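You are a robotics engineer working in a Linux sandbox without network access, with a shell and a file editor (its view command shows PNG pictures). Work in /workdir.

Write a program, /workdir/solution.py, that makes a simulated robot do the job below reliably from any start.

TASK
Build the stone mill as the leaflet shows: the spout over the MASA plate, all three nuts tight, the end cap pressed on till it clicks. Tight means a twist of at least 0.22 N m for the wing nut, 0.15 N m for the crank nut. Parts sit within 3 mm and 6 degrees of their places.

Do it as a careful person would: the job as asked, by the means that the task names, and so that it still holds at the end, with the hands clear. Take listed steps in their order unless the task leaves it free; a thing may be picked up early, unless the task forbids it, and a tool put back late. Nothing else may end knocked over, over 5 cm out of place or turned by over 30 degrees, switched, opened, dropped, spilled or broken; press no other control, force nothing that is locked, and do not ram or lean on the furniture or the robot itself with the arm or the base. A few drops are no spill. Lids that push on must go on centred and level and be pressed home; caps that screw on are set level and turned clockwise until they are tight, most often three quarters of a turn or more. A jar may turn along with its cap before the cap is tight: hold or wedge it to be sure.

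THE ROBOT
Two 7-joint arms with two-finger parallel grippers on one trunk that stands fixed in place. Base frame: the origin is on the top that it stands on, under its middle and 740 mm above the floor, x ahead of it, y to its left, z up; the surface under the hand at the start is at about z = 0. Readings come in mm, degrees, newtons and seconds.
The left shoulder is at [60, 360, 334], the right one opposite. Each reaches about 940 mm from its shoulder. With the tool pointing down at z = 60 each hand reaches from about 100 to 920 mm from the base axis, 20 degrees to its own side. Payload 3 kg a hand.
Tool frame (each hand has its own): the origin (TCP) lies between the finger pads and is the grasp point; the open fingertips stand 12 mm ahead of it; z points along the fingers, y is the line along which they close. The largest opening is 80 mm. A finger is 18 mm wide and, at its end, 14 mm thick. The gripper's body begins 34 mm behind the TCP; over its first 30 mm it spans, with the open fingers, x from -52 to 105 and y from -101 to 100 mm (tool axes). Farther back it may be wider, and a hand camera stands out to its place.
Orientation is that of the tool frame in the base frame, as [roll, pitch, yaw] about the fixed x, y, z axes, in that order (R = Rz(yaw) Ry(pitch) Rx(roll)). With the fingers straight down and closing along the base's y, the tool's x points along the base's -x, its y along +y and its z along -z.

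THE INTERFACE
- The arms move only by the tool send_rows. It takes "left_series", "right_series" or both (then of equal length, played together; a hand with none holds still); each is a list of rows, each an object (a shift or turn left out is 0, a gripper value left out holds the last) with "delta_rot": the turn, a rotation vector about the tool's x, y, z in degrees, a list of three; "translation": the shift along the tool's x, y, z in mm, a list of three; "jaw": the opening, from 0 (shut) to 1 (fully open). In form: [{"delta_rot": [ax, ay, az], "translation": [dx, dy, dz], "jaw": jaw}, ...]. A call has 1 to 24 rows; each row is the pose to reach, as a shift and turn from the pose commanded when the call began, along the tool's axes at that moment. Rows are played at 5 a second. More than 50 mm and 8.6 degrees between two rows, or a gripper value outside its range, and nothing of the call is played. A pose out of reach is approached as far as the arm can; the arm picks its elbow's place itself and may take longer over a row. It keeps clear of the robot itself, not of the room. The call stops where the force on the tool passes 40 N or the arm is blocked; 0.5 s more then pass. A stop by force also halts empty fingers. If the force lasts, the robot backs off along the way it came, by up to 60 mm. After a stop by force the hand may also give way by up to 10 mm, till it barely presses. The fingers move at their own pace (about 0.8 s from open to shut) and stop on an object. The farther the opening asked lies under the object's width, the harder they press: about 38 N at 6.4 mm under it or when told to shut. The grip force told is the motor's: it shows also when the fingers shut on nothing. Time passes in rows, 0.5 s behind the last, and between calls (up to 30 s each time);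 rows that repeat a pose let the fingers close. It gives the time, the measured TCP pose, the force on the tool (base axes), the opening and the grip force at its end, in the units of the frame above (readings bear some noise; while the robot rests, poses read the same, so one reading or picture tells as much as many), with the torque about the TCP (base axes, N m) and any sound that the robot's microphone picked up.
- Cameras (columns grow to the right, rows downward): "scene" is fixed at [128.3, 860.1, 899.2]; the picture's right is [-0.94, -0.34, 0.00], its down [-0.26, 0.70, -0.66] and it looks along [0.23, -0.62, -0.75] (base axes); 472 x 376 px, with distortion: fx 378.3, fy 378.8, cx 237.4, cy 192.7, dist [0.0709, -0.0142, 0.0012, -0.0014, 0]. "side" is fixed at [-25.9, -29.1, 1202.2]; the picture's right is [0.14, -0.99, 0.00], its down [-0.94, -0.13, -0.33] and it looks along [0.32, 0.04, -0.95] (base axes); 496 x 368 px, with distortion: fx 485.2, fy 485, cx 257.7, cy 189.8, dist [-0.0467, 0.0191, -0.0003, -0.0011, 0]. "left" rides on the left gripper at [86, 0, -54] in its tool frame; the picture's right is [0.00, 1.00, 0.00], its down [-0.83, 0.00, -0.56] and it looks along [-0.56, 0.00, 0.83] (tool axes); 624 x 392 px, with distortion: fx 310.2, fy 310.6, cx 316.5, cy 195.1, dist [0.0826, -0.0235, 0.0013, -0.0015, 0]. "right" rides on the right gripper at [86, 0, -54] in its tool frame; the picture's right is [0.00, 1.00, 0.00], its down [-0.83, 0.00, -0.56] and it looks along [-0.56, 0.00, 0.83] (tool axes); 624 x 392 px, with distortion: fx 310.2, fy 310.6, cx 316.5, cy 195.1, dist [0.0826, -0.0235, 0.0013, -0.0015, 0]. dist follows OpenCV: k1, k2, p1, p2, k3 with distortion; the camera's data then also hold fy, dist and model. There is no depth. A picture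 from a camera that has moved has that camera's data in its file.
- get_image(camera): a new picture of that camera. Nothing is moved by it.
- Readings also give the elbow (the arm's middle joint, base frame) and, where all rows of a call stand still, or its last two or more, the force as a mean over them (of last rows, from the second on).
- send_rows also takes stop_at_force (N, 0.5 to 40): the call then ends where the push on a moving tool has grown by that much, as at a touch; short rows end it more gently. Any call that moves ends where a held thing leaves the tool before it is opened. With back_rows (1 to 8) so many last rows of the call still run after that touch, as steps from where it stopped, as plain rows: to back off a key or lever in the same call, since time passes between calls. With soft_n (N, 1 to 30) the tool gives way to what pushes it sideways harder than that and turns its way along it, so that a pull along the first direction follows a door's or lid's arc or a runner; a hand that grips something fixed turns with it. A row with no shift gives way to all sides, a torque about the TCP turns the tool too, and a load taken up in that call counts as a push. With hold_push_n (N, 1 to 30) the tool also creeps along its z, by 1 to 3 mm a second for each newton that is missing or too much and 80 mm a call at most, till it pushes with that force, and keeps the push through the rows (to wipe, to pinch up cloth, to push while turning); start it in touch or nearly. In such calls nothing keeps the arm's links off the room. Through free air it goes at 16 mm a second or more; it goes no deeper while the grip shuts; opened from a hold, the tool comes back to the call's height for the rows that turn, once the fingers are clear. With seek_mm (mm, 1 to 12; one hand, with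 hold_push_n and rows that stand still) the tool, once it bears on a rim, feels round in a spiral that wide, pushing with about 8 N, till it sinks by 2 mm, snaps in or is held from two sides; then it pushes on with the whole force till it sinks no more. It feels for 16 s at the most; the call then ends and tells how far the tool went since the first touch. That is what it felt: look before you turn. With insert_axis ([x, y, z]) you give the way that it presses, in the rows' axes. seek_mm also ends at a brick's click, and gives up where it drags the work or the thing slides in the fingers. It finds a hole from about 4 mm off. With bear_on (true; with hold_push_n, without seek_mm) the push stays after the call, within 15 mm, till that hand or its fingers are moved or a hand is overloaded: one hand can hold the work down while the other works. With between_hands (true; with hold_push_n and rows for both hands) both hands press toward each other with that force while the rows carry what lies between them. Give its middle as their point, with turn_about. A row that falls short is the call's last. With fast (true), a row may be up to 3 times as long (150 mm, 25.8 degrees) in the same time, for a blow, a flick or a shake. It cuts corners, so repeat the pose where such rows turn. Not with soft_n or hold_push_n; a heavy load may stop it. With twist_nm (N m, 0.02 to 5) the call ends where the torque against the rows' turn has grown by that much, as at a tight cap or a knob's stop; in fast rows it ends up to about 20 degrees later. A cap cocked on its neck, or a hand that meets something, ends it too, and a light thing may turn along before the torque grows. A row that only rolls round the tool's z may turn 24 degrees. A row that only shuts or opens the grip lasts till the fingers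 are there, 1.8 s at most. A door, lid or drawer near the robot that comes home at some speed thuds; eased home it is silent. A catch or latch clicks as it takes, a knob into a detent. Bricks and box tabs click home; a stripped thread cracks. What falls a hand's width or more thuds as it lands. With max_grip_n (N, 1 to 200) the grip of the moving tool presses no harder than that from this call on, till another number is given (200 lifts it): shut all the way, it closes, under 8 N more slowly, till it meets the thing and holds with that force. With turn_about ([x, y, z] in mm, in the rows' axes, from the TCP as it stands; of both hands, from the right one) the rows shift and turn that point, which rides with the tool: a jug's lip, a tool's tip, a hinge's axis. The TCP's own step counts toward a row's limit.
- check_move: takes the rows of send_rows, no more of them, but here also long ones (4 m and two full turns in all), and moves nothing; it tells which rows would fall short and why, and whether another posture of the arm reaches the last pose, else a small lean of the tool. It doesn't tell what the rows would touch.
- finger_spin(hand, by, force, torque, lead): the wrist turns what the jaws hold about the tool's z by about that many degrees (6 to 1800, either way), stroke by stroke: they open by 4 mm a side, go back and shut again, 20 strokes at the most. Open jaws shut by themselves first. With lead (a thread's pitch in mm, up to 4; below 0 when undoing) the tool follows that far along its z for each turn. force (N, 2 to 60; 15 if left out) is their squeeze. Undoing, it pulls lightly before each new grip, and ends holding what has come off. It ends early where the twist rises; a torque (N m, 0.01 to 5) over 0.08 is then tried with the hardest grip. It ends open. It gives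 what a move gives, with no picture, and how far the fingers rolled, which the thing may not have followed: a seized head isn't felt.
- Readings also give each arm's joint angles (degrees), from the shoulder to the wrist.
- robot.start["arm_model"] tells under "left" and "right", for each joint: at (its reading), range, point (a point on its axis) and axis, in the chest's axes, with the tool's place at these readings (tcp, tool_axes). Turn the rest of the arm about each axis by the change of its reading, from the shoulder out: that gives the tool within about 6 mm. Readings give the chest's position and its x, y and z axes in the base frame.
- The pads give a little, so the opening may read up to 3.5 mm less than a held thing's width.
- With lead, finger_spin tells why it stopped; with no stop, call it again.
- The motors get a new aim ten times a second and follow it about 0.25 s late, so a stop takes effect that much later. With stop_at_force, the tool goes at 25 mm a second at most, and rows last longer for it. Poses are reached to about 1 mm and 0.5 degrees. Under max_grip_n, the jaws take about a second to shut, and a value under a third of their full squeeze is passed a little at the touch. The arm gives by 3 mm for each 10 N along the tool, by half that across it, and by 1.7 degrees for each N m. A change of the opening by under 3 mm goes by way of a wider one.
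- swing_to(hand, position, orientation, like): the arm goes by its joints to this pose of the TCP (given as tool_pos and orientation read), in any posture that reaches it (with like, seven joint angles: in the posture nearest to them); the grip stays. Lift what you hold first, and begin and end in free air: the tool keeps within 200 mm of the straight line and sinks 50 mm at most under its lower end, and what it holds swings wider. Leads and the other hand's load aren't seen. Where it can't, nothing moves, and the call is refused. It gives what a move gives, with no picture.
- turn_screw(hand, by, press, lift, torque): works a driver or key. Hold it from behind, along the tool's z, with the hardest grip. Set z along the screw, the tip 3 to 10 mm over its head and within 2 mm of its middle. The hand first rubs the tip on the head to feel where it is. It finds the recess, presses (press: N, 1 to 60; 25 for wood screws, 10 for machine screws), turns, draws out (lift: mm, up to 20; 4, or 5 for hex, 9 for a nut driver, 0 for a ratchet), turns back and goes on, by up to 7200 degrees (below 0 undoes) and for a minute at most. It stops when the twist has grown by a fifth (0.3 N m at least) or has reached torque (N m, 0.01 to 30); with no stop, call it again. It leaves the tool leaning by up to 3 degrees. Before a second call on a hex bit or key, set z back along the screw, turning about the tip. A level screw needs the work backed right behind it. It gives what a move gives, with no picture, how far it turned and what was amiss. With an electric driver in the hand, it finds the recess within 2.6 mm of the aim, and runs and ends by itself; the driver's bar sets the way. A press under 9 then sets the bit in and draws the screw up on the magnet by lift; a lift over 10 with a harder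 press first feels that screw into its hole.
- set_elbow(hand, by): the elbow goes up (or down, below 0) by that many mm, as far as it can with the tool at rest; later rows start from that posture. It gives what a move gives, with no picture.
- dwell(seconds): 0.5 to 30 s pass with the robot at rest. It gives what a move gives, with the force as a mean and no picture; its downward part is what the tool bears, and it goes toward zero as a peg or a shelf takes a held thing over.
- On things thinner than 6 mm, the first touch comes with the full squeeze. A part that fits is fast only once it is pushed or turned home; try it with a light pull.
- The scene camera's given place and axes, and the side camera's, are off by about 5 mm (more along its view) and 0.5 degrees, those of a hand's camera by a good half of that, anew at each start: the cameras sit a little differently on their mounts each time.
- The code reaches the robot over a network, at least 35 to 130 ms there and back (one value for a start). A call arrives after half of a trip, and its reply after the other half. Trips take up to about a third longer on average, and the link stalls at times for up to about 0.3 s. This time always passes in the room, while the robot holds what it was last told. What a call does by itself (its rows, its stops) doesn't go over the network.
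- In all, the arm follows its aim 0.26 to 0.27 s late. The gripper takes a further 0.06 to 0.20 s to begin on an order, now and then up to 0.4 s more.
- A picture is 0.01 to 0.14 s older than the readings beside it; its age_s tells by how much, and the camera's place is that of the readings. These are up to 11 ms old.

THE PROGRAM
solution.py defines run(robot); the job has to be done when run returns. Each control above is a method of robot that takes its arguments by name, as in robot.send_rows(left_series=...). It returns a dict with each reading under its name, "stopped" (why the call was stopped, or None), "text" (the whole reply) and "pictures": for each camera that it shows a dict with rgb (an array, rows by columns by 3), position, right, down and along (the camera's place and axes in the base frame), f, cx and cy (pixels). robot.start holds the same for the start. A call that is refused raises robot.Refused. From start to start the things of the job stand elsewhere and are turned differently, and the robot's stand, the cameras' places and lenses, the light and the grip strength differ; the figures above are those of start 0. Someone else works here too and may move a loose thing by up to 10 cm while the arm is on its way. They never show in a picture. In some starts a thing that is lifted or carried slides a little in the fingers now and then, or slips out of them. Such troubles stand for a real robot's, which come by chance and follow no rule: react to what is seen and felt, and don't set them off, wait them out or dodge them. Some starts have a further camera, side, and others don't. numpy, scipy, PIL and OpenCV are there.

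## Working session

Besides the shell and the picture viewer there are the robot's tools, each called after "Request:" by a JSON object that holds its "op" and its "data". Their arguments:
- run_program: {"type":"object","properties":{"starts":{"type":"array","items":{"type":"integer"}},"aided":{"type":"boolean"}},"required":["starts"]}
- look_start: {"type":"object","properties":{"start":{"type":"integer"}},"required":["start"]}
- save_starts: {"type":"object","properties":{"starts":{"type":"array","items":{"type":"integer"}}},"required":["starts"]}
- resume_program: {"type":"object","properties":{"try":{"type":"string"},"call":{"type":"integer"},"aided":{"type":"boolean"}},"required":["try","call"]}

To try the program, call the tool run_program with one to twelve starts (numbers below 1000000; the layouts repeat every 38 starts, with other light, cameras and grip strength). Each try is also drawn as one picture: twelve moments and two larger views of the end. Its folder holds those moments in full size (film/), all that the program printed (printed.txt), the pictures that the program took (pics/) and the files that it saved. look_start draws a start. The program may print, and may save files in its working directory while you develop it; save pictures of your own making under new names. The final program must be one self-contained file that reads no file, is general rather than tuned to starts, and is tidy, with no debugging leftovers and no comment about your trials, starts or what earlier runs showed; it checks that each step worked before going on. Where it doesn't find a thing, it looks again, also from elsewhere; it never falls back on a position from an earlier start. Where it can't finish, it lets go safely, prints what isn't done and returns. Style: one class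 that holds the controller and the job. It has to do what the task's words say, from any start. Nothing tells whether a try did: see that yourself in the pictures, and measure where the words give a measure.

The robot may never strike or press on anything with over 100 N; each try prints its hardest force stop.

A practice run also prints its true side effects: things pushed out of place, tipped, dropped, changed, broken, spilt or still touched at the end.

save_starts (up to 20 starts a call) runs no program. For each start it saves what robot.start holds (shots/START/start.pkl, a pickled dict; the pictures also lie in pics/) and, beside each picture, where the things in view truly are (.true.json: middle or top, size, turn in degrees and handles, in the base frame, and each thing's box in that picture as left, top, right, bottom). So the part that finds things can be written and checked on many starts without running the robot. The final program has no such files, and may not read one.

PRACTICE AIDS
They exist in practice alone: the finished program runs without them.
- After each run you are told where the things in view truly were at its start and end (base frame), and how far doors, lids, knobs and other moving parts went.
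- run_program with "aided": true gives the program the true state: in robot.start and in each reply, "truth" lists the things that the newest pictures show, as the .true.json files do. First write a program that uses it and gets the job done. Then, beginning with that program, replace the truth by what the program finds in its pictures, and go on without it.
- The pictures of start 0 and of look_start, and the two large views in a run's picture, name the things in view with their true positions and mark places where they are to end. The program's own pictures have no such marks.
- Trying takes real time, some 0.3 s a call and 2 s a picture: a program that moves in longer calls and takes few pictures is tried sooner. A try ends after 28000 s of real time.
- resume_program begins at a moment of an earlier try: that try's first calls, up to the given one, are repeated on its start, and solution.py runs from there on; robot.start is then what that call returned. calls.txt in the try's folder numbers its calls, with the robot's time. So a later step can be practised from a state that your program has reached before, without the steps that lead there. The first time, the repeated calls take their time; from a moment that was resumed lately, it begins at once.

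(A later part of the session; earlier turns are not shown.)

```bash
cd /workdir; cat src/n_see.py
```

```text
    # ------------------------------------------------------------ finding the mill and its parts

    def look_from_above(self, hands, point, height, elevations=(90, 78, 66), screens=()):
        """A list with one clear view of the point, from near the height and the first elevation; or an empty list."""
        ways = np.array(list(product((1, 1.3), elevations, range(0, 360, 30))))
        poses = np.array([viewpoint(point, far * height / np.sin(np.radians(steep)), steep, bearing)
                          for far, steep, bearing in ways])
        spots = np.array([(0, 0, 3), (15, 0, 3), (-15, 0, 3), (0, 15, 3), (0, -15, 3)], float) + point
        screens = self.stand + list(screens or self.fixtures.values())
        clear = np.array([unhidden(spots, (pose @ MOUNT)[:3, 3], screens).mean() for pose in poses])
        hand = self.reach(hands, poses, 3 * ways[:, 0] + np.abs(elevations[0] - ways[:, 1]) / 12 + 20 * (1 - clear))
        return [self.look(hand)] if hand else []

    def sweep(self, xs, ys, height):
        """Views of the table from above these places, which are counted from the base."""
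        spots = [self.base[:3, 3] + (x, y, 0) for k, y in enumerate(ys) for x in xs[::1 if k % 2 else -1]]
        divide = np.clip(50, min(spot[1] for spot in spots) + 1, max(spot[1] for spot in spots) - 1)
        return [view for spot in spots
                for view in self.look_from_above([self.HANDS[int(spot[1] < divide)]], spot, height)]

    def mask(self, views, bodies=()):
        """Marks the pixels of each view that show neither the robot nor the wall nor the bodies."""
        for view in views:
            hidden = covered(view, finger_bodies(view.tool, view.opening) + self.stand + list(bodies))
            view.open = ~hidden & (table_points(view)[..., 0] < self.wall - 2)

    def survey(self):
        """Finds the base, the room round it and all the parts."""
        views = []
        with self.avoiding(UNSEEN, np.eye(4)):
            self.park("right")
            for hand, spot in zip(2 * self.HANDS, ((350, 300, 0), (350, -50, 0), (400, 550, 0), (400, -300, 0))):
                if self.base is None:
                    views += self.look_from_above([hand], spot, 520)
                    self.base = self.find_base(views)
            if self.base is None:
                raise Trouble("the mill's base is nowhere to be seen")
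            views += self.sweep((-170, 130), (460, 230, 0, -230, -460), 440)
        self.study(views)
        for _ in range(3):
            views += [view for part in self.unproven() for view in self.inspect(part)]
            self.find_parts(self.missing(), views)
        for part in self.missing():
            with suppress(Trouble):
                self.search(part)
        self.map_clutter(views)

    def study(self, views):
        found = self.find_base(views)
        self.base = self.base if found is None else found
        self.calibrate(views)
        self.wall = 1000.0
        self.mask(views)
        self.base = max((self.base, self.base @ turn(z=180)), key=lambda pose: self.plate_contrast(views, pose))
        self.fixtures["base"] = (BASE, self.base)
        self.find_room(views)
        self.find_parts(self.missing(), views)
        self.map_clutter(views)

    def unproven(self):
        return sorted((part for part in self.parts.values() if part.pose is not None and not part.proven),
                      key=lambda part: -part.pose[1, 3])

    def inspect(self, part):
        """Looks at the part from close by, and forgets its place if it isn't there."""
        middle, others = apply(part.pose, part.shape.middle), self.bodies([part.name])
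        height = 190 + 0.3 * norm(part.shape.high - part.shape.low)
        views = self.look_from_above(self.HANDS, middle, height, (74, 86, 62, 50), others)
        for elevations in ((46, 58), (64, 38), (34, 52)) if views and part.strayed and KINDS[part.sort].tipped else ():
            views += self.look_from_above(self.HANDS, middle, height - 60, elevations, others)
            if self.find_attitude(part, views):
                break
        if views:
            self.refit(part, views, anew=True)
        part.proven = not views or self.score(part, views) > (0.13 if part.kind.righted else 0.19)
        if not part.proven:
            part.mistaken.append(middle)
            part.pose = None
        return views

    def find_attitude(self, part, views):
        """Finds from close views which way up a part lies that may have fallen; tells if that is beyond doubt."""
        upright, others, fits = KINDS[part.sort], self.bodies([part.name]), []
        place = shift(*apply(part.pose, part.shape.middle)[:2])
        self.mask(views, others)
        for sort in [upright] + upright.tipped:
            rest, spread = resting(part.shape, sort.rest), (4, 4, 1.5 if sort.righted else 0.01, 0.01, 0.01, 12)
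            pose, support = max((fit_pose(views, part.shape, place @ turn(z=yaw) @ rest, spread, others, place)
                                 for yaw in range(0, sort.outline_period or 1, 30)), key=lambda fit: fit[1])
            score = support * overlap(views, part.shape, pose, sort.colours)
            fits.append((score * (0.9 if sort.righted else 1), sort, pose))
        self.note("attitude", [(round(fit[0], 2), round(tilt_of(fit[2]))) for fit in fits])
        (best, part.kind, part.pose), (second, _, _) = sorted(fits, key=lambda fit: -fit[0])[:2]
        return best > 1.3 * second

    def refit(self, part, views, spread=ON_TABLE, anew=False):
        """Fits a part on the table to the views; anew also tries its other turns."""
        self.mask(views, self.bodies([part.name]))
        seeds = [part.pose]
        if anew and part.sort == "spindle":
            middle = shift(*apply(part.pose, part.shape.middle))
            seeds = [middle @ turn(z=angle) @ inv(middle) @ part.pose @ shift(z=z)
                     for angle in SIDES for z in (-12, 0, 12)]
        elif anew and part.kind.period and not part.kind.outline_period:
            seeds = [part.pose @ turn(z=angle) for angle in range(0, 180, 15)]
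        others = self.bodies([part.name])
        fits = [fit_pose(views, part.shape, seed, spread, others) for seed in seeds]
        part.pose = max(fits, key=lambda fit: fit[1])[0]

    def score(self, part, views):
        """How well the edges and the colours in the views bear out the part's pose, from 0 to 1.

        A wing nut's sides mirror the table's colour, so its edges count on their own if they fit well.
        """
        support = fit_pose(views, part.shape, part.pose, SNUG, self.bodies([part.name]), searches=0)[1]
        return support * max(overlap(views, part.shape, part.pose, part.kind.colours),
                             2 * (support - 0.27) * (part.sort == "wing nut"))

    def search(self, part):
        """Looks for a lost part: where it was last seen or held, in the mill, then all over the table."""
        places = part.trail + [self.base[:3, 3] + (x, y, 0) for y in (0, 230, 460, -230, -460) for x in (-170, 130)]
        part.pose, part.mistaken, part.strayed, part.on_mill, views = None, [], True, False, []
        for count, place in enumerate(np.array(places) * (1, 1, 0)):
            if count == len(part.trail) and self.find_in_mill(part):
                return
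            with self.avoiding(solid(lathe([(0, 200), (85, 200)])), shift(*place)):
                views += self.look_from_above(self.HANDS, place, 330, screens=self.bodies())
            for _ in range(2):
                self.find_parts([part], views, place)
                if part.pose is not None:
                    views += self.inspect(part)
                if part.pose is not None:
                    return
        raise Trouble(f"the {part.name} is nowhere to be seen")

    def find_in_mill(self, part):
        """Looks whether a part that was lost over its seat has slid down its way; tells if so."""
        part.kind = KINDS[part.sort]
        seats = self.step_for(part).poses
        if not part.trail or norm((part.trail[-1] - apply(seats[0], part.shape.middle))[:2]) > 25:
            return False
        seats = [raised(seat, -part.kind.short) for seat in seats[::len(seats) // 12 or 1]]
        self.look_at_seat(part, seats if part.kind.period else seats[:1], 1.1, 0.35)
        if part.sort in NUT_HOME or part.sort == "end cap":
            part.seated, part.on_mill = False, part.pose is not None
        return part.pose is not None

    def look_at_seat(self, part, seats, trust, least):
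        """Finds from the side whether the part is in one of the seats, stuck above it, or not there at all."""
        part.pose, middle = None, apply(seats[0], part.shape.middle)
        with self.avoiding(solid(lathe([(z, part_span(part.shape) / 2) for z in (100, 260)])), shift(*middle[:2])):
            views = self.look_from_above(self.HANDS, middle + (0, 0, 30), 190, (46, 58, 70))
        views, others = [self.localise(view) for view in views], self.bodies()
        fits = [(*fit_pose(views, part.shape, raised(seat, height), spread, others), seat, height)
                for seat in seats for height in range(0, 140, 7)
                for spread in [(1.5, 1.5, 3 if height else 1.2, 1.5, 1.5, 5)]]
        pose, support, seat, height = max(fits, key=lambda fit: fit[1] * (1 if fit[3] else trust))
        miss = untwist(inv(seat) @ pose)
        self.note("from the side", untwist(inv(self.base) @ pose), miss, support, np.array([fit[1] for fit in fits]))
        part.pose = pose if support > least else None
        part.seated = part.pose is not None and norm(miss[:3]) < 3 and norm(miss[3:5]) < 4
        part.on_mill = part.pose is not None and not part.seated

    def missing(self):
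        return [part for part in self.parts.values() if part.pose is None]

    def find_base(self, views):
        self.mask(views)
        grid = table_grid((150, 620), (-500, 800))
        evidence = level_map(views, [share_of(tints_of(view), (BOARD, RED)) for view in views], grid, 18)[0]
        fits = []
        for pose in likely_places(evidence, grid, BASE, np.eye(4), 180, 5):
            pose = shift(*pose[:3, 3]) @ turn(z=wrap(yaw_of(pose), 180))
            fits += [fit_pose([view], BASE, pose, ON_TABLE) for view in best_views(views, pose[:3, 3], 2)]
        pose, support = max(fits, key=lambda fit: fit[1], default=(None, 0))
        return pose if support > 0.3 else None

    def calibrate(self, views):
        """Finds how each camera really sits on its hand, from the finger pads and from the base."""
        merged = [pad_view([view for view in views if view.hand == hand]) for hand in self.HANDS]
        pads = [(view, points, tangents, 4 * weights) for view in merged
                for points, tangents, weights in [pad_edges(view.opening)]]
        self.mount = {view.hand: rough_mount(view) for view in merged}
        for _ in range(2):
            for view in views:
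                view.camera = view.told @ self.mount[view.hand]
            sights = [(view, *seen_edges(view, BASE, inv(view.camera) @ self.base,
                                         finger_bodies(view.tool, view.opening)))
                      for view in views]
            sights = [sight for sight in sights if len(sight[1]) > 150]

            def trial(values):
                mounts = {hand: self.mount[hand] @ twist(six)
                          for hand, six in zip(self.HANDS, values[3:].reshape(2, 6))}
                return mounts, self.base @ shift(*values[:2]) @ turn(z=values[2])

            def seen_as(values):
                mounts, base = trial(values)
                return ([inv(sight[0].told @ mounts[sight[0].hand]) @ base for sight in sights]
                        + [inv(MOUNT @ mounts[hand]) for hand in self.HANDS])

            spread = [3, 3, 3] + [2, 2, 2, 0.5, 0.5, 0.5] * 2
            self.mount, self.base = trial(fit_edges(sights + pads, seen_as, spread, (4, 2.5, 1.5))[0])
        for view in views:
            view.camera = view.told @ self.mount[view.hand]

    def plate_contrast(self, views, pose):
        """How much yellower the middle of the base's front is than its ends, if the base has this pose."""
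        contrasts = [0.0]
        spots = apply(pose, [[(-85, y + k, z) for k in range(-24, 25, 6) for z in (5, 9, 13)] for y in (0, -75, 75)])
        for view in views:
            pixels, eye = pixels_of(view, spots), apply(inv(pose), view.camera[:3, 3])
            facing = eye[0] < -110 and in_picture(view, pixels).all()
            if facing and sample(view.open.astype(np.float32), pixels).min() > 0.5:
                tints = sample(tints_of(view), pixels).mean(1)
                contrasts.append((tints[1:] - tints[0])[:, :2].sum(1).min())
        return max(contrasts)

    def find_room(self, views):
        """Finds the wall and the leaflet."""
        grid = table_grid((self.base[0, 3] + 60, 950), (self.base[1, 3] - 600, self.base[1, 3] + 600))
        for view in views:
            view.bare = cv2.erode((bare_table(view) & view.open).astype(np.float32), np.ones((3, 3)))
        taken = not_bare(views, grid)[0]
        self.wall = np.percentile(np.where(taken, 0, grid[..., 0]).max(0), 70) + 3
        taken = np.where(grid[..., 0] < self.wall - 4, taken, 0.5).astype(np.float32)
        for pose in likely_places(taken, grid, LEAFLET, turn(z=-16), 33, 1):
            fitted = fit_pose(best_views(views, pose[:3, 3], 6), LEAFLET, pose, ON_TABLE)[0]
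            self.fixtures["leaflet"] = (LEAFLET, fitted)

    def candidates(self, sort, views, grid, allowed):
        """Poses on the table at which the views may show this kind of part, with their scores."""
        evidence = level_map(views, [share_of(tints_of(view), sort.colours) for view in views], grid, sort.level)[0]
        poses = likely_places(evidence, grid, sort.shape, sort.rest, sort.outline_period, 10, allowed)
        if sort.shape is SPINDLE or sort.shape is CRANK:
            poses += [shift(*middle) @ turn(z=180) @ shift(*-middle) @ pose
                      for pose in poses[:3] for middle in [apply(pose, sort.shape.middle)]]
        rough = [(pose, best_views(views, apply(pose, sort.shape.middle), 4)) for pose in poses]
        rough = sorted(((overlap(near, sort.shape, pose, sort.colours), pose, near) for pose, near in rough),
                       key=lambda entry: -entry[0])
        found = []
        for agreement, pose, near in rough[:5]:
            if agreement > 0.5 * rough[0][0]:
                pose, support = fit_pose(near, sort.shape, pose, ON_TABLE, searches=1)
                score = support * overlap(near, sort.shape, pose, sort.colours)
                found.append(Record(kind=sort, pose=pose, score=score))
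        return found

    def find_parts(self, parts, views, around=None):
        """Gives the parts the poses that suit the views best, the large ones first; around a point, if one is given."""
        if around is None:
            grid = table_grid((-60, self.wall), self.base[1, 3] + np.array([-700, 700]))
        else:
            grid = table_grid(around[0] + np.array([-240, 240]), around[1] + np.array([-240, 240]))
        for large in (True, False):
            wanted = [part for part in parts if (norm(part.shape.high - part.shape.low) > 100) == large]
            self.mask(views, self.bodies())
            allowed = large or ~large_patches(views, grid, () if around is None else self.bodies())
            sorts = [KINDS[name] for name in dict.fromkeys(part.sort for part in wanted)]
            sorts += [way for sort in sorts for way in sort.tipped if around is not None]
            found = [entry for sort in sorts for entry in self.candidates(sort, views, grid, allowed)]
            for entry in sorted(found, key=lambda entry: -entry.score):
                part = next((part for part in wanted if part.shape is entry.kind.shape and part.pose is None), None)
                if part and entry.score > 0.12 and not self.taken(part, entry.pose):
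                    part.pose, part.kind = entry.pose, entry.kind

    def taken(self, part, pose):
        """Whether the part would share its place with a known one, or lie where it was not found before."""
        middle = apply(pose, part.shape.middle)
        for other in self.parts.values():
            if other.pose is not None and other is not part and not other.seated:
                for a, here, b, there in ((part, pose, other, other.pose), (other, other.pose, part, pose)):
                    apart = apply(inv(there) @ here, a.shape.middle) - b.shape.middle
                    if norm(apart[:2] / (b.shape.high - b.shape.low)[:2]) < 0.5 and b.sort != "spindle":
                        return True
        return any(norm(middle - place) < 12 for place in part.mistaken)

    def map_clutter(self, views, cell=6.0):
        """Maps whatever else stands on the table, from where it hides the table top."""
        grid = table_grid((-60, self.wall - 8), self.base[1, 3] + np.array([-800, 800]), cell)
        self.mask(views)
        for view in views:
            known = covered(view, self.bodies() + self.stand, 5)
            bare = (bare_table(view) & view.open) | known
            view.bare = cv2.erode(cv2.medianBlur(bare.astype(np.float32), 3), np.ones((5, 5)))
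        table = np.zeros(grid.shape[:2], np.uint8)
        spots = np.argwhere(ndimage.binary_opening(~not_bare(views, grid)[0], iterations=4))
        cv2.fillConvexPoly(table, cv2.convexHull(spots[:, ::-1].astype(np.int32)), 1)
        filled = np.zeros(table.shape + (36,), bool)
        for k in range(int(110 / cell)):
            filled[..., k] = np.all(not_bare(views, grid + (0, 0, k * cell)), 0)
        filled &= ndimage.binary_erosion(table, iterations=4)[..., None]
        filled &= ndimage.binary_dilation(filled[..., 1:4].all(2), iterations=6)[..., None]
        filled = np.maximum.accumulate(filled[..., ::-1], 2)[..., ::-1]
        distances = np.full(filled.shape, 100.0)
        if filled.any():
            distances = np.minimum(ndimage.distance_transform_edt(~filled) * cell - cell / 2, distances)
        self.clutter = Record(corner=grid[0, 0], cell=cell, distances=distances)

    def new_part(self, name):
        sort = name if name in KINDS else name.split(" ", 1)[1]
        return Record(name=name, sort=sort, kind=KINDS[sort], shape=KINDS[sort].shape, pose=None,
                      seated=False, on_mill=False, proven=False, strayed=False, done=False,
                      relays=0, mistaken=[], trail=[], tried=[], shunned=[])
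```

```bash
cd /workdir; cat src/q_work.py
```

```text
    # ------------------------------------------------------------ taking and putting

    def note(self, *what):
        pass

    def held_body(self, view):
        load = self.load[view.hand]
        return [(load.part.shape, view.tool @ load.pose)] if load else []

    def localise(self, view):
        """Corrects the view's and the tool's pose by where the base shows in the view."""
        screens = [body for body in self.bodies() if body[0] is not BASE] + self.held_body(view)
        base, support = fit_pose([view], BASE, self.base, (1.2, 1.2, 1, 0.12, 0.12, 0.12), screens,
                                 shift(*view.tool[:3, 3]), 1)
        self.note("drift", untwist(inv(self.base) @ base), support)
        if support > 0.25:
            view.camera, view.tool = self.base @ inv(base) @ view.camera, self.base @ inv(base) @ view.tool
            self.bias[view.hand] = view.tool @ inv(view.reading)
        return view

    def fit_held(self, view, pose, spread, searches):
        """The held part's pose in the tool's frame that suits the view best, and its support."""
        shape = self.load[view.hand].part.shape
        fitted, support = fit_pose([view], shape, view.tool @ pose, spread, self.bodies(), view.tool, searches)
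        return inv(view.tool) @ fitted, support

    def check_hold(self, view):
        """Follows the held part where it has slid or swung in the fingers."""
        load = self.load[view.hand]
        pivot = load.part.kind.pivot
        seen, support = self.fit_held(view, load.seen, SNUG, 1)
        for angles, gain in (((0,), 1.15), ((-9, 9, -18, 18, -27, 27, -36, 36), 1.4)):
            if support < (1.0 if len(angles) == 1 else 0.62) * load.support:
                fits = [self.fit_held(view, turn(y=angle) @ load.seen,
                                      (3, 0.5, 3, pivot / 3, max(pivot, abs(angle) / 4), pivot / 2.5), 2)
                        for angle in angles]
                best = max(fits, key=lambda fit: fit[1])
                if best[1] > gain * support + 0.02:
                    seen, support = best
        self.note("slid", untwist(seen @ inv(load.seen)), support, load.support)
        load.pose, load.seen = seen @ inv(load.seen) @ load.pose, seen
        if support < 0.3 * load.support:
            raise Trouble(f"the {load.part.name} does not sit in the fingers as it did")
        return view

    def confirm(self, part, views, spread, least=0.1):
        """Fits the part's pose to the views; the last of them has to bear it out."""
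        before, part.trail = part.pose, [apply(part.pose, part.shape.middle)]
        self.refit(part, views, spread)
        score = self.score(part, views[-1:])
        self.note("confirm", untwist(inv(before) @ part.pose), score)
        if score < least and part.seated:
            part.pose = before
        elif score < least:
            part.pose = None
            raise Trouble(f"the {part.name} is not where it was")

    def come_down(self, part, move):
        """Brings the open fingers to the part, and looks at it twice on the way."""
        hand, grasp = move.hand, move.grasp
        part.tried = [(hand, part.pose @ grasp.pose), (hand, move.pose @ grasp.pose)]
        self.set_jaws(hand, grasp.opening)
        self.travel(hand, move.pick_joints)
        rise, views = self.pick_rise(part), [self.look(hand)]
        self.confirm(part, views, ON_TABLE)
        goal = part.pose @ grasp.pose
        self.glide(hand, (raised(goal, rise), 5), (raised(goal, 7), 5), stop_at_force=6)
        self.confirm(part, views + [self.look(hand)], NEAR_TABLE, 0.06)
        self.glide(hand, (part.pose @ grasp.pose, 2), stop_at_force=5)

    def take_hold(self, part, move):
        hand, grasp = move.hand, move.grasp
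        self.come_down(part, move)
        self.set_jaws(hand, 0)
        if abs(self.opening(hand) - grasp.width) > 2.5 + grasp.width / 15:
            self.set_jaws(hand, grasp.opening)
            raise Trouble(f"the fingers missed the {part.name}")
        part.pose = shift(*grasp.offset * self.tool(hand)[:3, 1]) @ part.pose

    def rake(self, part):
        """Draws the part out of a tight place; tells if there was a way."""
        move = self.plan_rake(part)
        self.note("rake", move.cost)
        if np.isinf(move.cost):
            return False
        way = move.pose @ inv(part.pose)
        self.come_down(part, move)
        if part.sort == "spindle":
            self.set_jaws(move.hand, 0)
        self.glide(move.hand, (way @ self.commanded(move.hand), 4), stop_at_force=12)
        part.pose = shift(*-4 * unit(way[:3, 3])) @ way @ part.pose
        self.glide(move.hand, (shift(*-3 * unit(way[:3, 3])) @ self.tool(move.hand), 3))
        self.release(move.hand, move.grasp.opening, self.pick_rise(part))
        self.confirm(part, [self.look(move.hand)], ON_TABLE)
        return True

    def pick(self, part, move):
        hand, rise = move.hand, self.pick_rise(part)
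        self.take_hold(part, move)
        view, others = self.look(hand), self.bodies([part.name])
        level, level_support = fit_pose([view], part.shape, part.pose, ON_TABLE, others)
        tilted, tilted_support = fit_pose([view], part.shape, part.pose, (2, 2, 2, 3, 3, 3), others, view.tool)
        part.pose = tilted if part.kind.pivot > 1 and tilted_support > 1.3 * level_support else level
        load = Record(part=part, pose=inv(view.tool) @ part.pose, grasp=move.grasp, opening=self.opening(hand))
        self.load[hand], part.on_mill = load, False
        load.seen, load.support = self.fit_held(view, load.pose, SNUG, 0)
        self.note("grasp", untwist(load.pose @ move.grasp.pose), load.support, self.opening(hand))
        self.glide(hand, (raised(self.commanded(hand), rise), 12))
        load.weight = -self.state[hand + "_force"][2]

    def take(self, part, ends):
        """Picks the part up as suits the stations best and returns the plan; a neighbour in the way is moved away."""
        move = self.plan_transfer(part, ends)
        if np.isinf(move.cost):
            self.clear_round(part)
            raise Trouble(f"no hand can take hold of the {part.name}")
        self.note("plan", part.name, move.hand, move.final, move.cost, untwist(move.grasp.pose @ DOWN))
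        self.pick(part, move)
        return move

    def clear_round(self, part):
        other = self.worst_neighbour(part) if np.isinf(self.hold_cost(part)) else None
        holds = other and self.holds(other)
        if holds and holds.grasps:
            move = self.best_transfer(holds, holds, self.transfer_costs(holds, holds), False)
            self.note("clearing", other.name, move.cost)
            self.pick(other, move)
            self.set_aside(move.hand, apply(part.pose, part.shape.middle))

    def holding(self, hand, pose):
        """The tool pose that puts the held part at this pose."""
        return pose @ inv(self.load[hand].pose)

    def carried(self, hand):
        return self.tool(hand) @ self.load[hand].pose

    def carry(self, move, poses, rise):
        """Takes the held part over its place, or over another pose if it has slid; returns that place and a view."""
        hand, load = move.hand, self.load[move.hand]
        for _ in range(4):
            self.travel(hand, move.place_joints)
            view = self.check_hold(self.look(hand))
            if norm(untwist(load.pose @ move.grasp.pose)) < 6:
                return move.pose, view
            move = self.plan_carry(hand, poses, rise)
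            if np.isinf(move.cost):
                break
        raise Trouble(f"the {load.part.name} has slid too far in the fingers")

    def release(self, hand, opening, rise):
        self.load[hand] = None
        if all(self.set_jaws(hand, opening) for _ in range(3)):
            raise Trouble(f"the {hand} hand could not let go")
        self.glide(hand, (raised(self.tool(hand), 15), 5), (raised(self.tool(hand), rise), 15))

    def put_down(self, part, move):
        hand = move.hand
        pose = self.carry(move, like_poses(move.pose, part.kind), 40)[0]
        self.glide(hand, *[(self.holding(hand, raised(pose, height)), pace) for height, pace in ((7, 5), (-4, 1))],
                   stop_at_force=3)
        part.pose = pose
        part.relays += 1
        self.release(hand, move.grasp.opening, self.pick_rise(part))
        if part.strayed and KINDS[part.sort].tipped:
            part.pose, part.trail = None, [apply(pose, part.shape.middle)]
        else:
            self.confirm(part, [self.look(hand)], ON_TABLE)

    # ------------------------------------------------------------ seating a part

    def fit_crank(self, views, yaw, held=()):
        """The crank's best fitting pose near this yaw, and its support; it droops until its nut is tight."""
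        shape = CRANK_WITH_GRIP if self.parts["grip"].seated else CRANK
        spread = (1.4, 1.4, 0.4, 0.7, 0.7, 3.5) if self.parts["crank nut"].done else (0.7, 0.7, 0.4, 2.2, 2.2, 3.5)
        pose = shift(*self.base[:2, 3], CRANK_FOOT) @ turn(z=yaw)
        return fit_pose(views, shape, pose, spread, self.bodies(("crank",) + ON_PIN) + list(held))

    def sight_mate(self, view):
        """Fits the lean and the turn of the spindle, or of the crank once that is on."""
        spindle, crank, held = self.parts["spindle"], self.parts["crank"], self.held_body(view)
        if crank.seated:
            pose, support = self.fit_crank([view], yaw_of(crank.pose), held)
            self.note("mate", untwist(inv(self.base) @ pose), support)
            if support > 0.15:
                self.place_crank(pose)
        elif spindle.seated:
            lean = 0.05 if self.parts["bush"].seated else 0.5
            upright = shift(*self.base[:2, 3], SPINDLE_FOOT) @ turn(z=yaw_of(spindle.pose))
            spindle.pose = fit_pose([view], SPINDLE, upright, (0.3, 0.3, 0.1, lean, lean, 6),
                                    self.bodies(["spindle"]) + held)[0]
            self.note("mate", untwist(inv(self.base) @ spindle.pose))

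    def place_crank(self, pose):
        moved = pose @ inv(self.parts["crank"].pose)
        for part in (self.parts[name] for name in ("crank", "grip", "end cap")):
            if part.seated:
                part.pose = moved @ part.pose

    def find_crank(self):
        """Looks from above how far the crank has turned, and from lower down as well if that leaves a doubt."""
        hub, before, views = raised(self.base, CRANK_FOOT), yaw_of(self.parts["crank"].pose), []
        for height, elevations in ((250, (86, 74, 62)), (210, (58, 46)), (300, (70, 82))):
            with self.avoiding(solid(lathe([(0, 95), (90, 95)])), hub):
                views += [self.localise(view)
                          for view in self.look_from_above(self.HANDS, hub[:3, 3], height, elevations)]
            fits = [self.fit_crank(views, before + angle) for angle in range(-176, 180, 8)]
            pose, support = max(fits, key=lambda fit: fit[1] * (1.3 if abs(wrap(yaw_of(fit[0]) - before)) < 15 else 1))
            self.note("crank", untwist(inv(self.base) @ pose), before, yaw_of(pose), support, np.array([fit[1] for fit in fits]))
            if support > 0.3:
                break
        if support < 0.15:
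            raise Trouble("the crank is not to be seen on the spindle")
        self.place_crank(pose)

    def feel_in(self, hand, seat, way):
        """Lets the held part sink along its way. Where it comes to stand on a rim, it is rubbed round or set on anew.

        Rubbing would drag the crank along, so on its pin the part is always lifted and aimed again. A part that goes
        onto a square of the spindle is rocked only at that square, and takes the spindle along as it is turned back.
        """
        load = self.load[hand]
        sort, near, on_pin = load.part.kind, min(5, (way[-1, 2] - seat[2, 3]) / 2.2), load.part.sort in ON_PIN
        loose = self.parts["spindle"].seated and not self.parts["bush"].seated and sort is not KINDS["bridge"]

        def tool_at(height, offset):
            x, y = (np.interp(height, way[:, 2], way[:, k]) + offset[k] for k in (0, 1))
            return self.holding(hand, shift(x, y, height) @ turn(z=offset[2]) @ shift(*-seat[:3, 3]) @ seat)

        middle, stalls, height = np.zeros(3), 0, self.carried(hand)[2, 3]
        for _ in range(60):
            rows = (height - seat[2, 3]) / (0.4 * sort.push) + (1 if sort.short else 3)
            rows = int(np.clip(rows, 3, 12 if sort.push < 4 else 20))
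            offsets, at_square = np.zeros((rows, 3)), sort.square and abs(height - sort.square) < 9
            slack = sort.slack if at_square or not sort.square else 0
            if stalls and (on_pin or (stalls % 3 != 0 if loose else stalls % 4 == 0)):
                scatter = np.clip(self.random.normal(size=3), -2, 2) * (1, 1, slack)
                offsets = np.tile(scatter * min(0.4 + 0.12 * stalls, 2), (7, 1))
                self.glide(hand, (raised(self.commanded(hand), 3.5), 4), (tool_at(height + 3, middle + offsets[0]), 4))
            elif stalls:
                offsets = spiral(min(0.8 + 0.7 * stalls, 3.5), slack * min(stalls / 2, 2), self.random.uniform(0, 7))
            poses = [tool_at(height, middle + offset) for offset in offsets]
            if norm(untwist(inv(self.commanded(hand)) @ poses[0])[3:]) > 7:
                self.glide(hand, (poses[0], 4))
            self.bear_down(hand, poses, sort.push)
            force = np.array(self.state[hand + "_force"]) + (0, 0, load.weight)
            sunk, height = height - self.carried(hand)[2, 3], self.carried(hand)[2, 3]
            self.note("felt", stalls, height - seat[2, 3], middle + offsets[-1], force)
            stalled = sunk < 0.25 * sort.push * len(offsets) and (sunk < 1.8 or force[2] > sort.push / 2)
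            if height < seat[2, 3] - 4:
                raise Trouble(f"the {load.part.name} went past its seat")
            if height - seat[2, 3] < (near if stalled else 2.5 if sort.short else -np.inf):
                return
            if sunk > 1.8:
                middle, stalls = middle + offsets[-1] * (1, 1, not sort.square), 0
            stalls += stalled
            if norm(force[:2]) > 2.5:
                middle[:2] += force[:2] / 6 + 0.4 * unit(force[:2])
            if stalled and on_pin:
                self.glide(hand, (tool_at(way[-1, 2] + 14, middle), 5))
                self.sight_mate(self.localise(self.check_hold(self.look(hand))))
                way, middle = self.step_for(load.part).way, np.zeros(3)
                height = way[-1, 2]
            elif stalled and stalls % 3 == 0:
                self.check_hold(self.localise(self.look(hand)))
                height = self.carried(hand)[2, 3]
            if stalls > 14:
                break
        if at_square:
            self.parts["spindle"].pose = self.parts["spindle"].pose @ turn(z=30)
        raise Trouble(f"the {load.part.name} would not go down")

    def seat(self, part, move):
        """Takes the held part to its seat; returns the pose that it is to have there."""
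< truncated lines 275-276 >
... part.sort == "crank" else step.poses, step.rise)
        for height, options in ((10, {}), (3, dict(stop_at_force=8))):
            self.sight_mate(self.localise(view or self.check_hold(self.look(hand))))
            step, view = self.step_for(part), None
            seat = min(step.poses, key=lambda pose: norm(untwist(inv(seat) @ pose)))
            over_entry = shift(*step.way[-1] + (0, 0, height) - seat[:3, 3]) @ seat
            self.glide(hand, (self.holding(hand, over_entry), 10), **options)
        if step.free:
            self.glide(hand, (raised(self.commanded(hand), -step.free), 5), stop_at_force=5)
        self.feel_in(hand, seat, step.way)
        self.note("seated at", untwist(inv(self.base) @ self.carried(hand)))
        return seat @ shift(z=-step.short)

    def check_seat(self, part, hand):
        """Looks whether the part lies where it belongs, in doubt from the side as well."""
        view = self.localise(self.look(hand))
        if part.sort in ON_PIN:
            self.sight_mate(view)
        seat, part.trail = part.pose, [apply(part.pose, part.shape.middle)]
        part.pose, support = fit_pose([view], part.shape, seat, (1.2, 1.2, 1.2, 1, 1, 3), self.bodies([part.name]))
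        miss = untwist(inv(seat) @ part.pose)
        self.note("lies at", untwist(inv(self.base) @ part.pose), miss, support)
        if support < 0.4 or norm(miss[:3]) > 3 or norm(miss[3:5]) > 4:
            self.look_at_seat(part, [seat], 1.5, 0.15)
        if not part.seated:
            raise Trouble(f"the {part.name} is not in its seat")

    # ------------------------------------------------------------ nuts and the cap

    def free_turn(self, hand, part):
        """How far the tool can roll back and ahead; over the crank nut its body has to stay clear of the pin."""
        arm, span, off = self.arms[hand], 180, 0
        if part.sort == "crank nut":
            span, off = NUT_STROKE, wrap(yaw_of(self.tool(hand)) - yaw_of(self.parts["crank"].pose), 180)
        low, high = np.sort((arm.limits[:, 6] - self.joints(hand)[6]) * np.sign(arm.axes[6] @ arm.tool[:3, 2]))
        return max(min(-low - 10, span - off), 0), min(high - 10, span + off)

    def roll(self, hand, part, angle, pace, torque):
        """Turns the gripped nut clockwise while bearing down on it; tells if its twist reached the torque."""
        count, before = int(np.ceil(angle / pace)), self.tool(hand)
        poses = [self.commanded(hand) @ turn(z=angle * k / count) for k in range(1, count + 1)]
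        stopped = self.bear_down(hand, poses, 3, twist_nm=torque)
        rolled = wrap(yaw_of(before) - yaw_of(self.tool(hand)) - 150) + 150
        sunk = min(NUT_LEAD[part.sort] * rolled / 360, part.pose[2, 3] - NUT_HOME[part.sort])
        part.pose = shift(*np.array(self.state[hand + "_force"][:2]) / 20, -sunk) @ part.pose @ turn(z=-rolled)
        self.note("stroke", angle, rolled, torque, part.pose[:3, 3] - self.base[:3, 3], self.state[hand + "_moment"], self.state[hand + "_force"], self.opening(hand), stopped and stopped[:50])
        return "torque" in (stopped or "") or self.state[hand + "_moment"][2] > torque - 0.04

    def regrip(self, hand, part, grasp, back):
        """Lets go of the nut, rolls back and grips it again."""
        over_nut = shift(*part.pose[:3, 3] + grasp.pose[:3, 3]) @ turn(z=yaw_of(self.commanded(hand) @ DOWN)) @ DOWN
        centred, count = inv(self.commanded(hand)) @ over_nut, int(np.ceil(back / 23.5))
        steps = [np.eye(4), centred] + [centred @ turn(z=-back * k / count) for k in range(1, count + 1)]
        self.play(hand, steps + steps[-1:], [part_span(part.shape) + 12] * len(steps) + [0])
        if abs(self.opening(hand) - grasp.width) > 4:
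            raise Trouble(f"the fingers lost their grip on the {part.name}")

    def screw_down(self, part, move, strokes):
        """Runs the gripped nut down in quick strokes until it is snug, then turns it slowly; tells if it got tight.

        A weak grip slides round on a tight nut, so less twist is asked each time, but always more than the task asks.
        """
        hand, snug, slides = move.hand, False, 0
        for _ in range(strokes):
            ahead = self.free_turn(hand, part)[1]
            if ahead > 45 and snug:
                if self.roll(hand, part, min(ahead, 66), 3, NUT_TWIST[part.sort] * max(1 - slides / 12, 0.72)):
                    return True
                snug, slides = False, slides + 1
            elif ahead > 25 and not snug:
                snug = self.roll(hand, part, ahead, 22.5, 0.15)
                slides = slides if snug else 0
            back = self.free_turn(hand, part)[0]
            self.regrip(hand, part, move.grasp, back - back % 180 if part.kind.period else back)
        return False

    def tighten(self, part, move):
        tight = self.screw_down(part, move, 40)
        self.release(move.hand, part_span(part.shape) + 12, 40)
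        if not tight:
            raise Trouble(f"the {part.name} would not get tight")

    def tighten_wing_nut(self, part):
        """Takes hold of a wing nut that is already on its thread, and tightens it."""
        grasps = [grasp for grasp in part.kind.grasps if grasp.exact]
        spots = self.stations(part, [part.pose], grasps, self.pick_rise(part))
        move = self.best_transfer(spots, spots, self.transfer_costs(spots, spots), True)
        if np.isinf(move.cost):
            raise Trouble(f"no hand can get at the {part.name} to tighten it")
        self.take_hold(part, move)
        self.tighten(part, move)
        self.check_nut(part, move.hand)

    def tighten_crank_nut(self, part):
        """One hand tightens the nut while the other forks the crank's pin, so that the spindle can't turn along."""
        crank = self.parts["crank"].pose
        move = self.plan_pair(crank)
        self.note("pair", vars(move))
        if np.isinf(move.cost):
            raise Trouble("no hand can hold the crank while the other turns its nut")
        helper, fork = move.helper, move.fork
        part.pose = raised(move.pose, part.pose[2, 3] - move.pose[2, 3])
        self.take_hold(part, move)
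        self.set_jaws(helper, fork.opening)
        self.travel(helper, move.fork_joints)
        try:
            self.glide(helper, (crank @ fork.pose @ shift(z=-70), 10), (crank @ fork.pose, 5), stop_at_force=5)
            self.set_jaws(helper, 0)
            if abs(self.opening(helper) - fork.width) > 3:
                raise Trouble("the fingers missed the crank's pin")
            self.set_jaws(helper, fork.width + 4)
            self.tighten(part, move)
        finally:
            self.set_jaws(helper, fork.opening)
            self.glide(helper, (crank @ fork.pose @ shift(z=-70), 10))
        self.check_nut(part, move.hand)

    def check_nut(self, part, hand):
        """Looks whether the nut has gone all the way down."""
        view, home = self.localise(self.look(hand)), NUT_HOME[part.sort]
        fits = [fit_pose([view], part.shape, raised(part.pose, home + height - part.pose[2, 3]),
                         (1, 1, 1.5, 0.1, 0.1, 15), self.bodies([part.name])) for height in (0, 3.5, 7)]
        reckoned = part.pose[2, 3]
        part.pose = max(fits, key=lambda fit: fit[1] * (1.5 if abs(fit[0][2, 3] - reckoned) < 2 else 1))[0]
        self.note("nut lies at", untwist(inv(self.base) @ part.pose), [fit[1] for fit in fits])
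        if part.pose[2, 3] > home + 3:
            raise Trouble(f"the {part.name} has stuck on its thread")

    def clicked(self):
        return any("snap" in sound or "click" in sound for sound in self.sounds)

    def press_home(self, hand):
        for force in (12, 22, 32):
            if not self.clicked():
                self.glide(hand, (raised(self.tool(hand), -4 - force / 3), 1), stop_at_force=force)
        self.note("sounds", self.sounds)
        if not self.clicked():
            raise Trouble("the end cap did not click")

    # ------------------------------------------------------------ the job

    def fit_part(self, part):
        """Takes the part one stage further; tells if it is fitted."""
        if part.kind.righted:
            self.put_down(part, self.take(part, self.righting_stations(part)))
            return False
        if part.seated and part.sort not in NUT_HOME:
            return True
        if self.parts["crank"].seated and (part.sort != "crank nut" or part.seated):
            self.find_crank()
        if part.seated:
            (self.tighten_wing_nut if part.sort == "wing nut" else self.tighten_crank_nut)(part)
            return True
        if part.sort in DRAWS and not part.on_mill and self.hold_cost(part) > 12 and self.rake(part):
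            return False
        step = self.step_for(part)
        move = self.take(part, self.seat_stations(part, step))
        hand = move.hand
        if not move.final:
            self.put_down(part, move)
            return False
        self.sounds = []
        part.pose = self.seat(part, move)
        if part.sort == "end cap":
            self.press_home(hand)
            part.pose = raised(part.pose, -1)
        if part.sort == "crank":
            part.pose = part.pose @ turn(y=-DROOP)
        if part.sort in NUT_HOME:
            part.pose, part.seated, self.load[hand] = self.carried(hand), True, None
        if part.sort == "wing nut":
            self.tighten(part, move)
            self.check_nut(part, hand)
            return True
        if part.sort == "crank nut":
            self.screw_down(part, move, 4)
            self.release(hand, move.grasp.opening, 40)
            return False
        part.seated = True
        self.release(hand, move.grasp.opening, step.rise)
        self.check_seat(part, hand)
        return True

    def withdraw(self, hand):
        """Lifts the hand straight up as far as the arm allows, clear of the mill if it is over it."""
        tool, load = self.tool(hand), self.load[hand]
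        middle = self.carried(hand) if load else tool
        height = 255 if norm(middle[:2, 3] - self.base[:2, 3]) < 150 else 110
        if not load and (self.gripping(hand) or self.opening(hand) < 12):
            self.set_jaws(hand, self.opening(hand) + 30)
        if middle[2, 3] < height:
            with suppress(Trouble):
                self.glide(hand, (raised(tool, height - middle[2, 3]), 5), stop_at_force=20)

    def set_aside(self, hand, away_from=(0, 0, 0)):
        """Puts the held part down on the open table; if it has swung far in the fingers, the table swings it back."""
        part, grasp = self.load[hand].part, self.load[hand].grasp
        places = [np.concatenate([like_poses(pose, part.kind) for pose in poses])
                  for poses in self.free_poses(part) if norm(poses[0, :3, 3] - away_from) > 170]
        for move in (self.plan_carry(hand, poses, 40) for poses in places):
            if move.cost < 10:
                return self.put_down(part, move)
        for move in (self.plan_carry(hand, poses, 130, grasp) for poses in places):
            if move.cost < 10:
                self.travel(hand, move.place_joints)
                self.glide(hand, (move.pose @ grasp.pose, 5), stop_at_force=15)
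                part.pose, part.trail = None, [apply(move.pose, part.shape.middle)]
                return self.release(hand, grasp.opening, 70)
        raise Trouble(f"there is no place to put the {part.name} down")

    def free_hand(self, hand):
        self.withdraw(hand)
        if self.load[hand]:
            self.set_aside(hand)

    def persist(self, part, work):
        """Repeats a piece of work until it tells that it is done, and picks up the thread after any trouble."""
        troubles = []
        for _ in range(16):
            try:
                for hand in self.HANDS if self.shaken else ():
                    self.free_hand(hand)
                self.shaken = False
                if part.pose is None:
                    self.search(part)
                if work(part):
                    return
            except self.troubles as error:
                self.note("TROUBLE", error)
                troubles, self.shaken = troubles + [str(error)], True
                part.shunned, part.tried = part.shunned + part.tried, []
                if troubles.count(str(error)) > (1 if "nowhere" in str(error) else 3):
                    break
        raise Trouble(troubles[-1] if troubles else f"the {part.name} could not be brought to its seat")

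    def hold_cost(self, part):
        return self.least_cost(self.holds(part))

    def make_room(self):
        """Moves aside those parts which the growing mill would put out of reach."""
        places, later = [part.pose for part in self.parts.values()], []
        for part in self.parts.values():
            step = self.step_for(part)
            near = part.pose is not None and norm((apply(part.pose, part.shape.middle) - self.base[:3, 3])[:2]) < 300
            ends = self.seat_stations(part, step) if near and part.sort != "trough" else None
            if ends and ends.grasps:
                cost = (self.plan_direct(part, ends).cost - ends.costs.min() if part.sort == "spindle"
                        else self.hold_cost(part))
                later.append((part, ends, cost))
            part.pose, part.seated = raised(step.poses[0], -step.short), True
        for part, place in zip(self.parts.values(), places):
            part.pose, part.seated = place, False
        for part, ends, cost in later:
            self.note("room", part.name, cost, self.hold_cost(part))
            if cost > max(self.hold_cost(part) + 2, 5):
                with suppress(Trouble):
                    self.persist(part, lambda _: self.move_aside(part, ends))

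    def move_aside(self, part, ends):
        move = self.plan_relay(part, ends)
        if np.isfinite(move.cost):
            self.pick(part, move)
            self.put_down(part, move)
        return True

    def build(self):
        """Fits the parts in the leaflet's order; it stops at a part that can't be brought to its seat."""
        self.survey()
        self.make_room()
        for part in self.parts.values():
            try:
                self.persist(part, self.fit_part)
                part.done = True
            except Trouble as trouble:
                if not part.seated:
                    raise
                print(f"Going on, although {trouble}.")

    def run(self):
        try:
            self.build()
        except self.troubles as trouble:
            print(f"Giving up: {trouble}.")
        finally:
            for step, hand in product((self.free_hand, self.park), self.HANDS):
                with suppress(*self.troubles):
                    step(hand)
        undone = [name for name, part in self.parts.items() if not part.done]
        print("Not done: " + ", ".join(undone) if undone else "The mill is built.")


def run(robot):
    MillBuilder(robot).run()
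```

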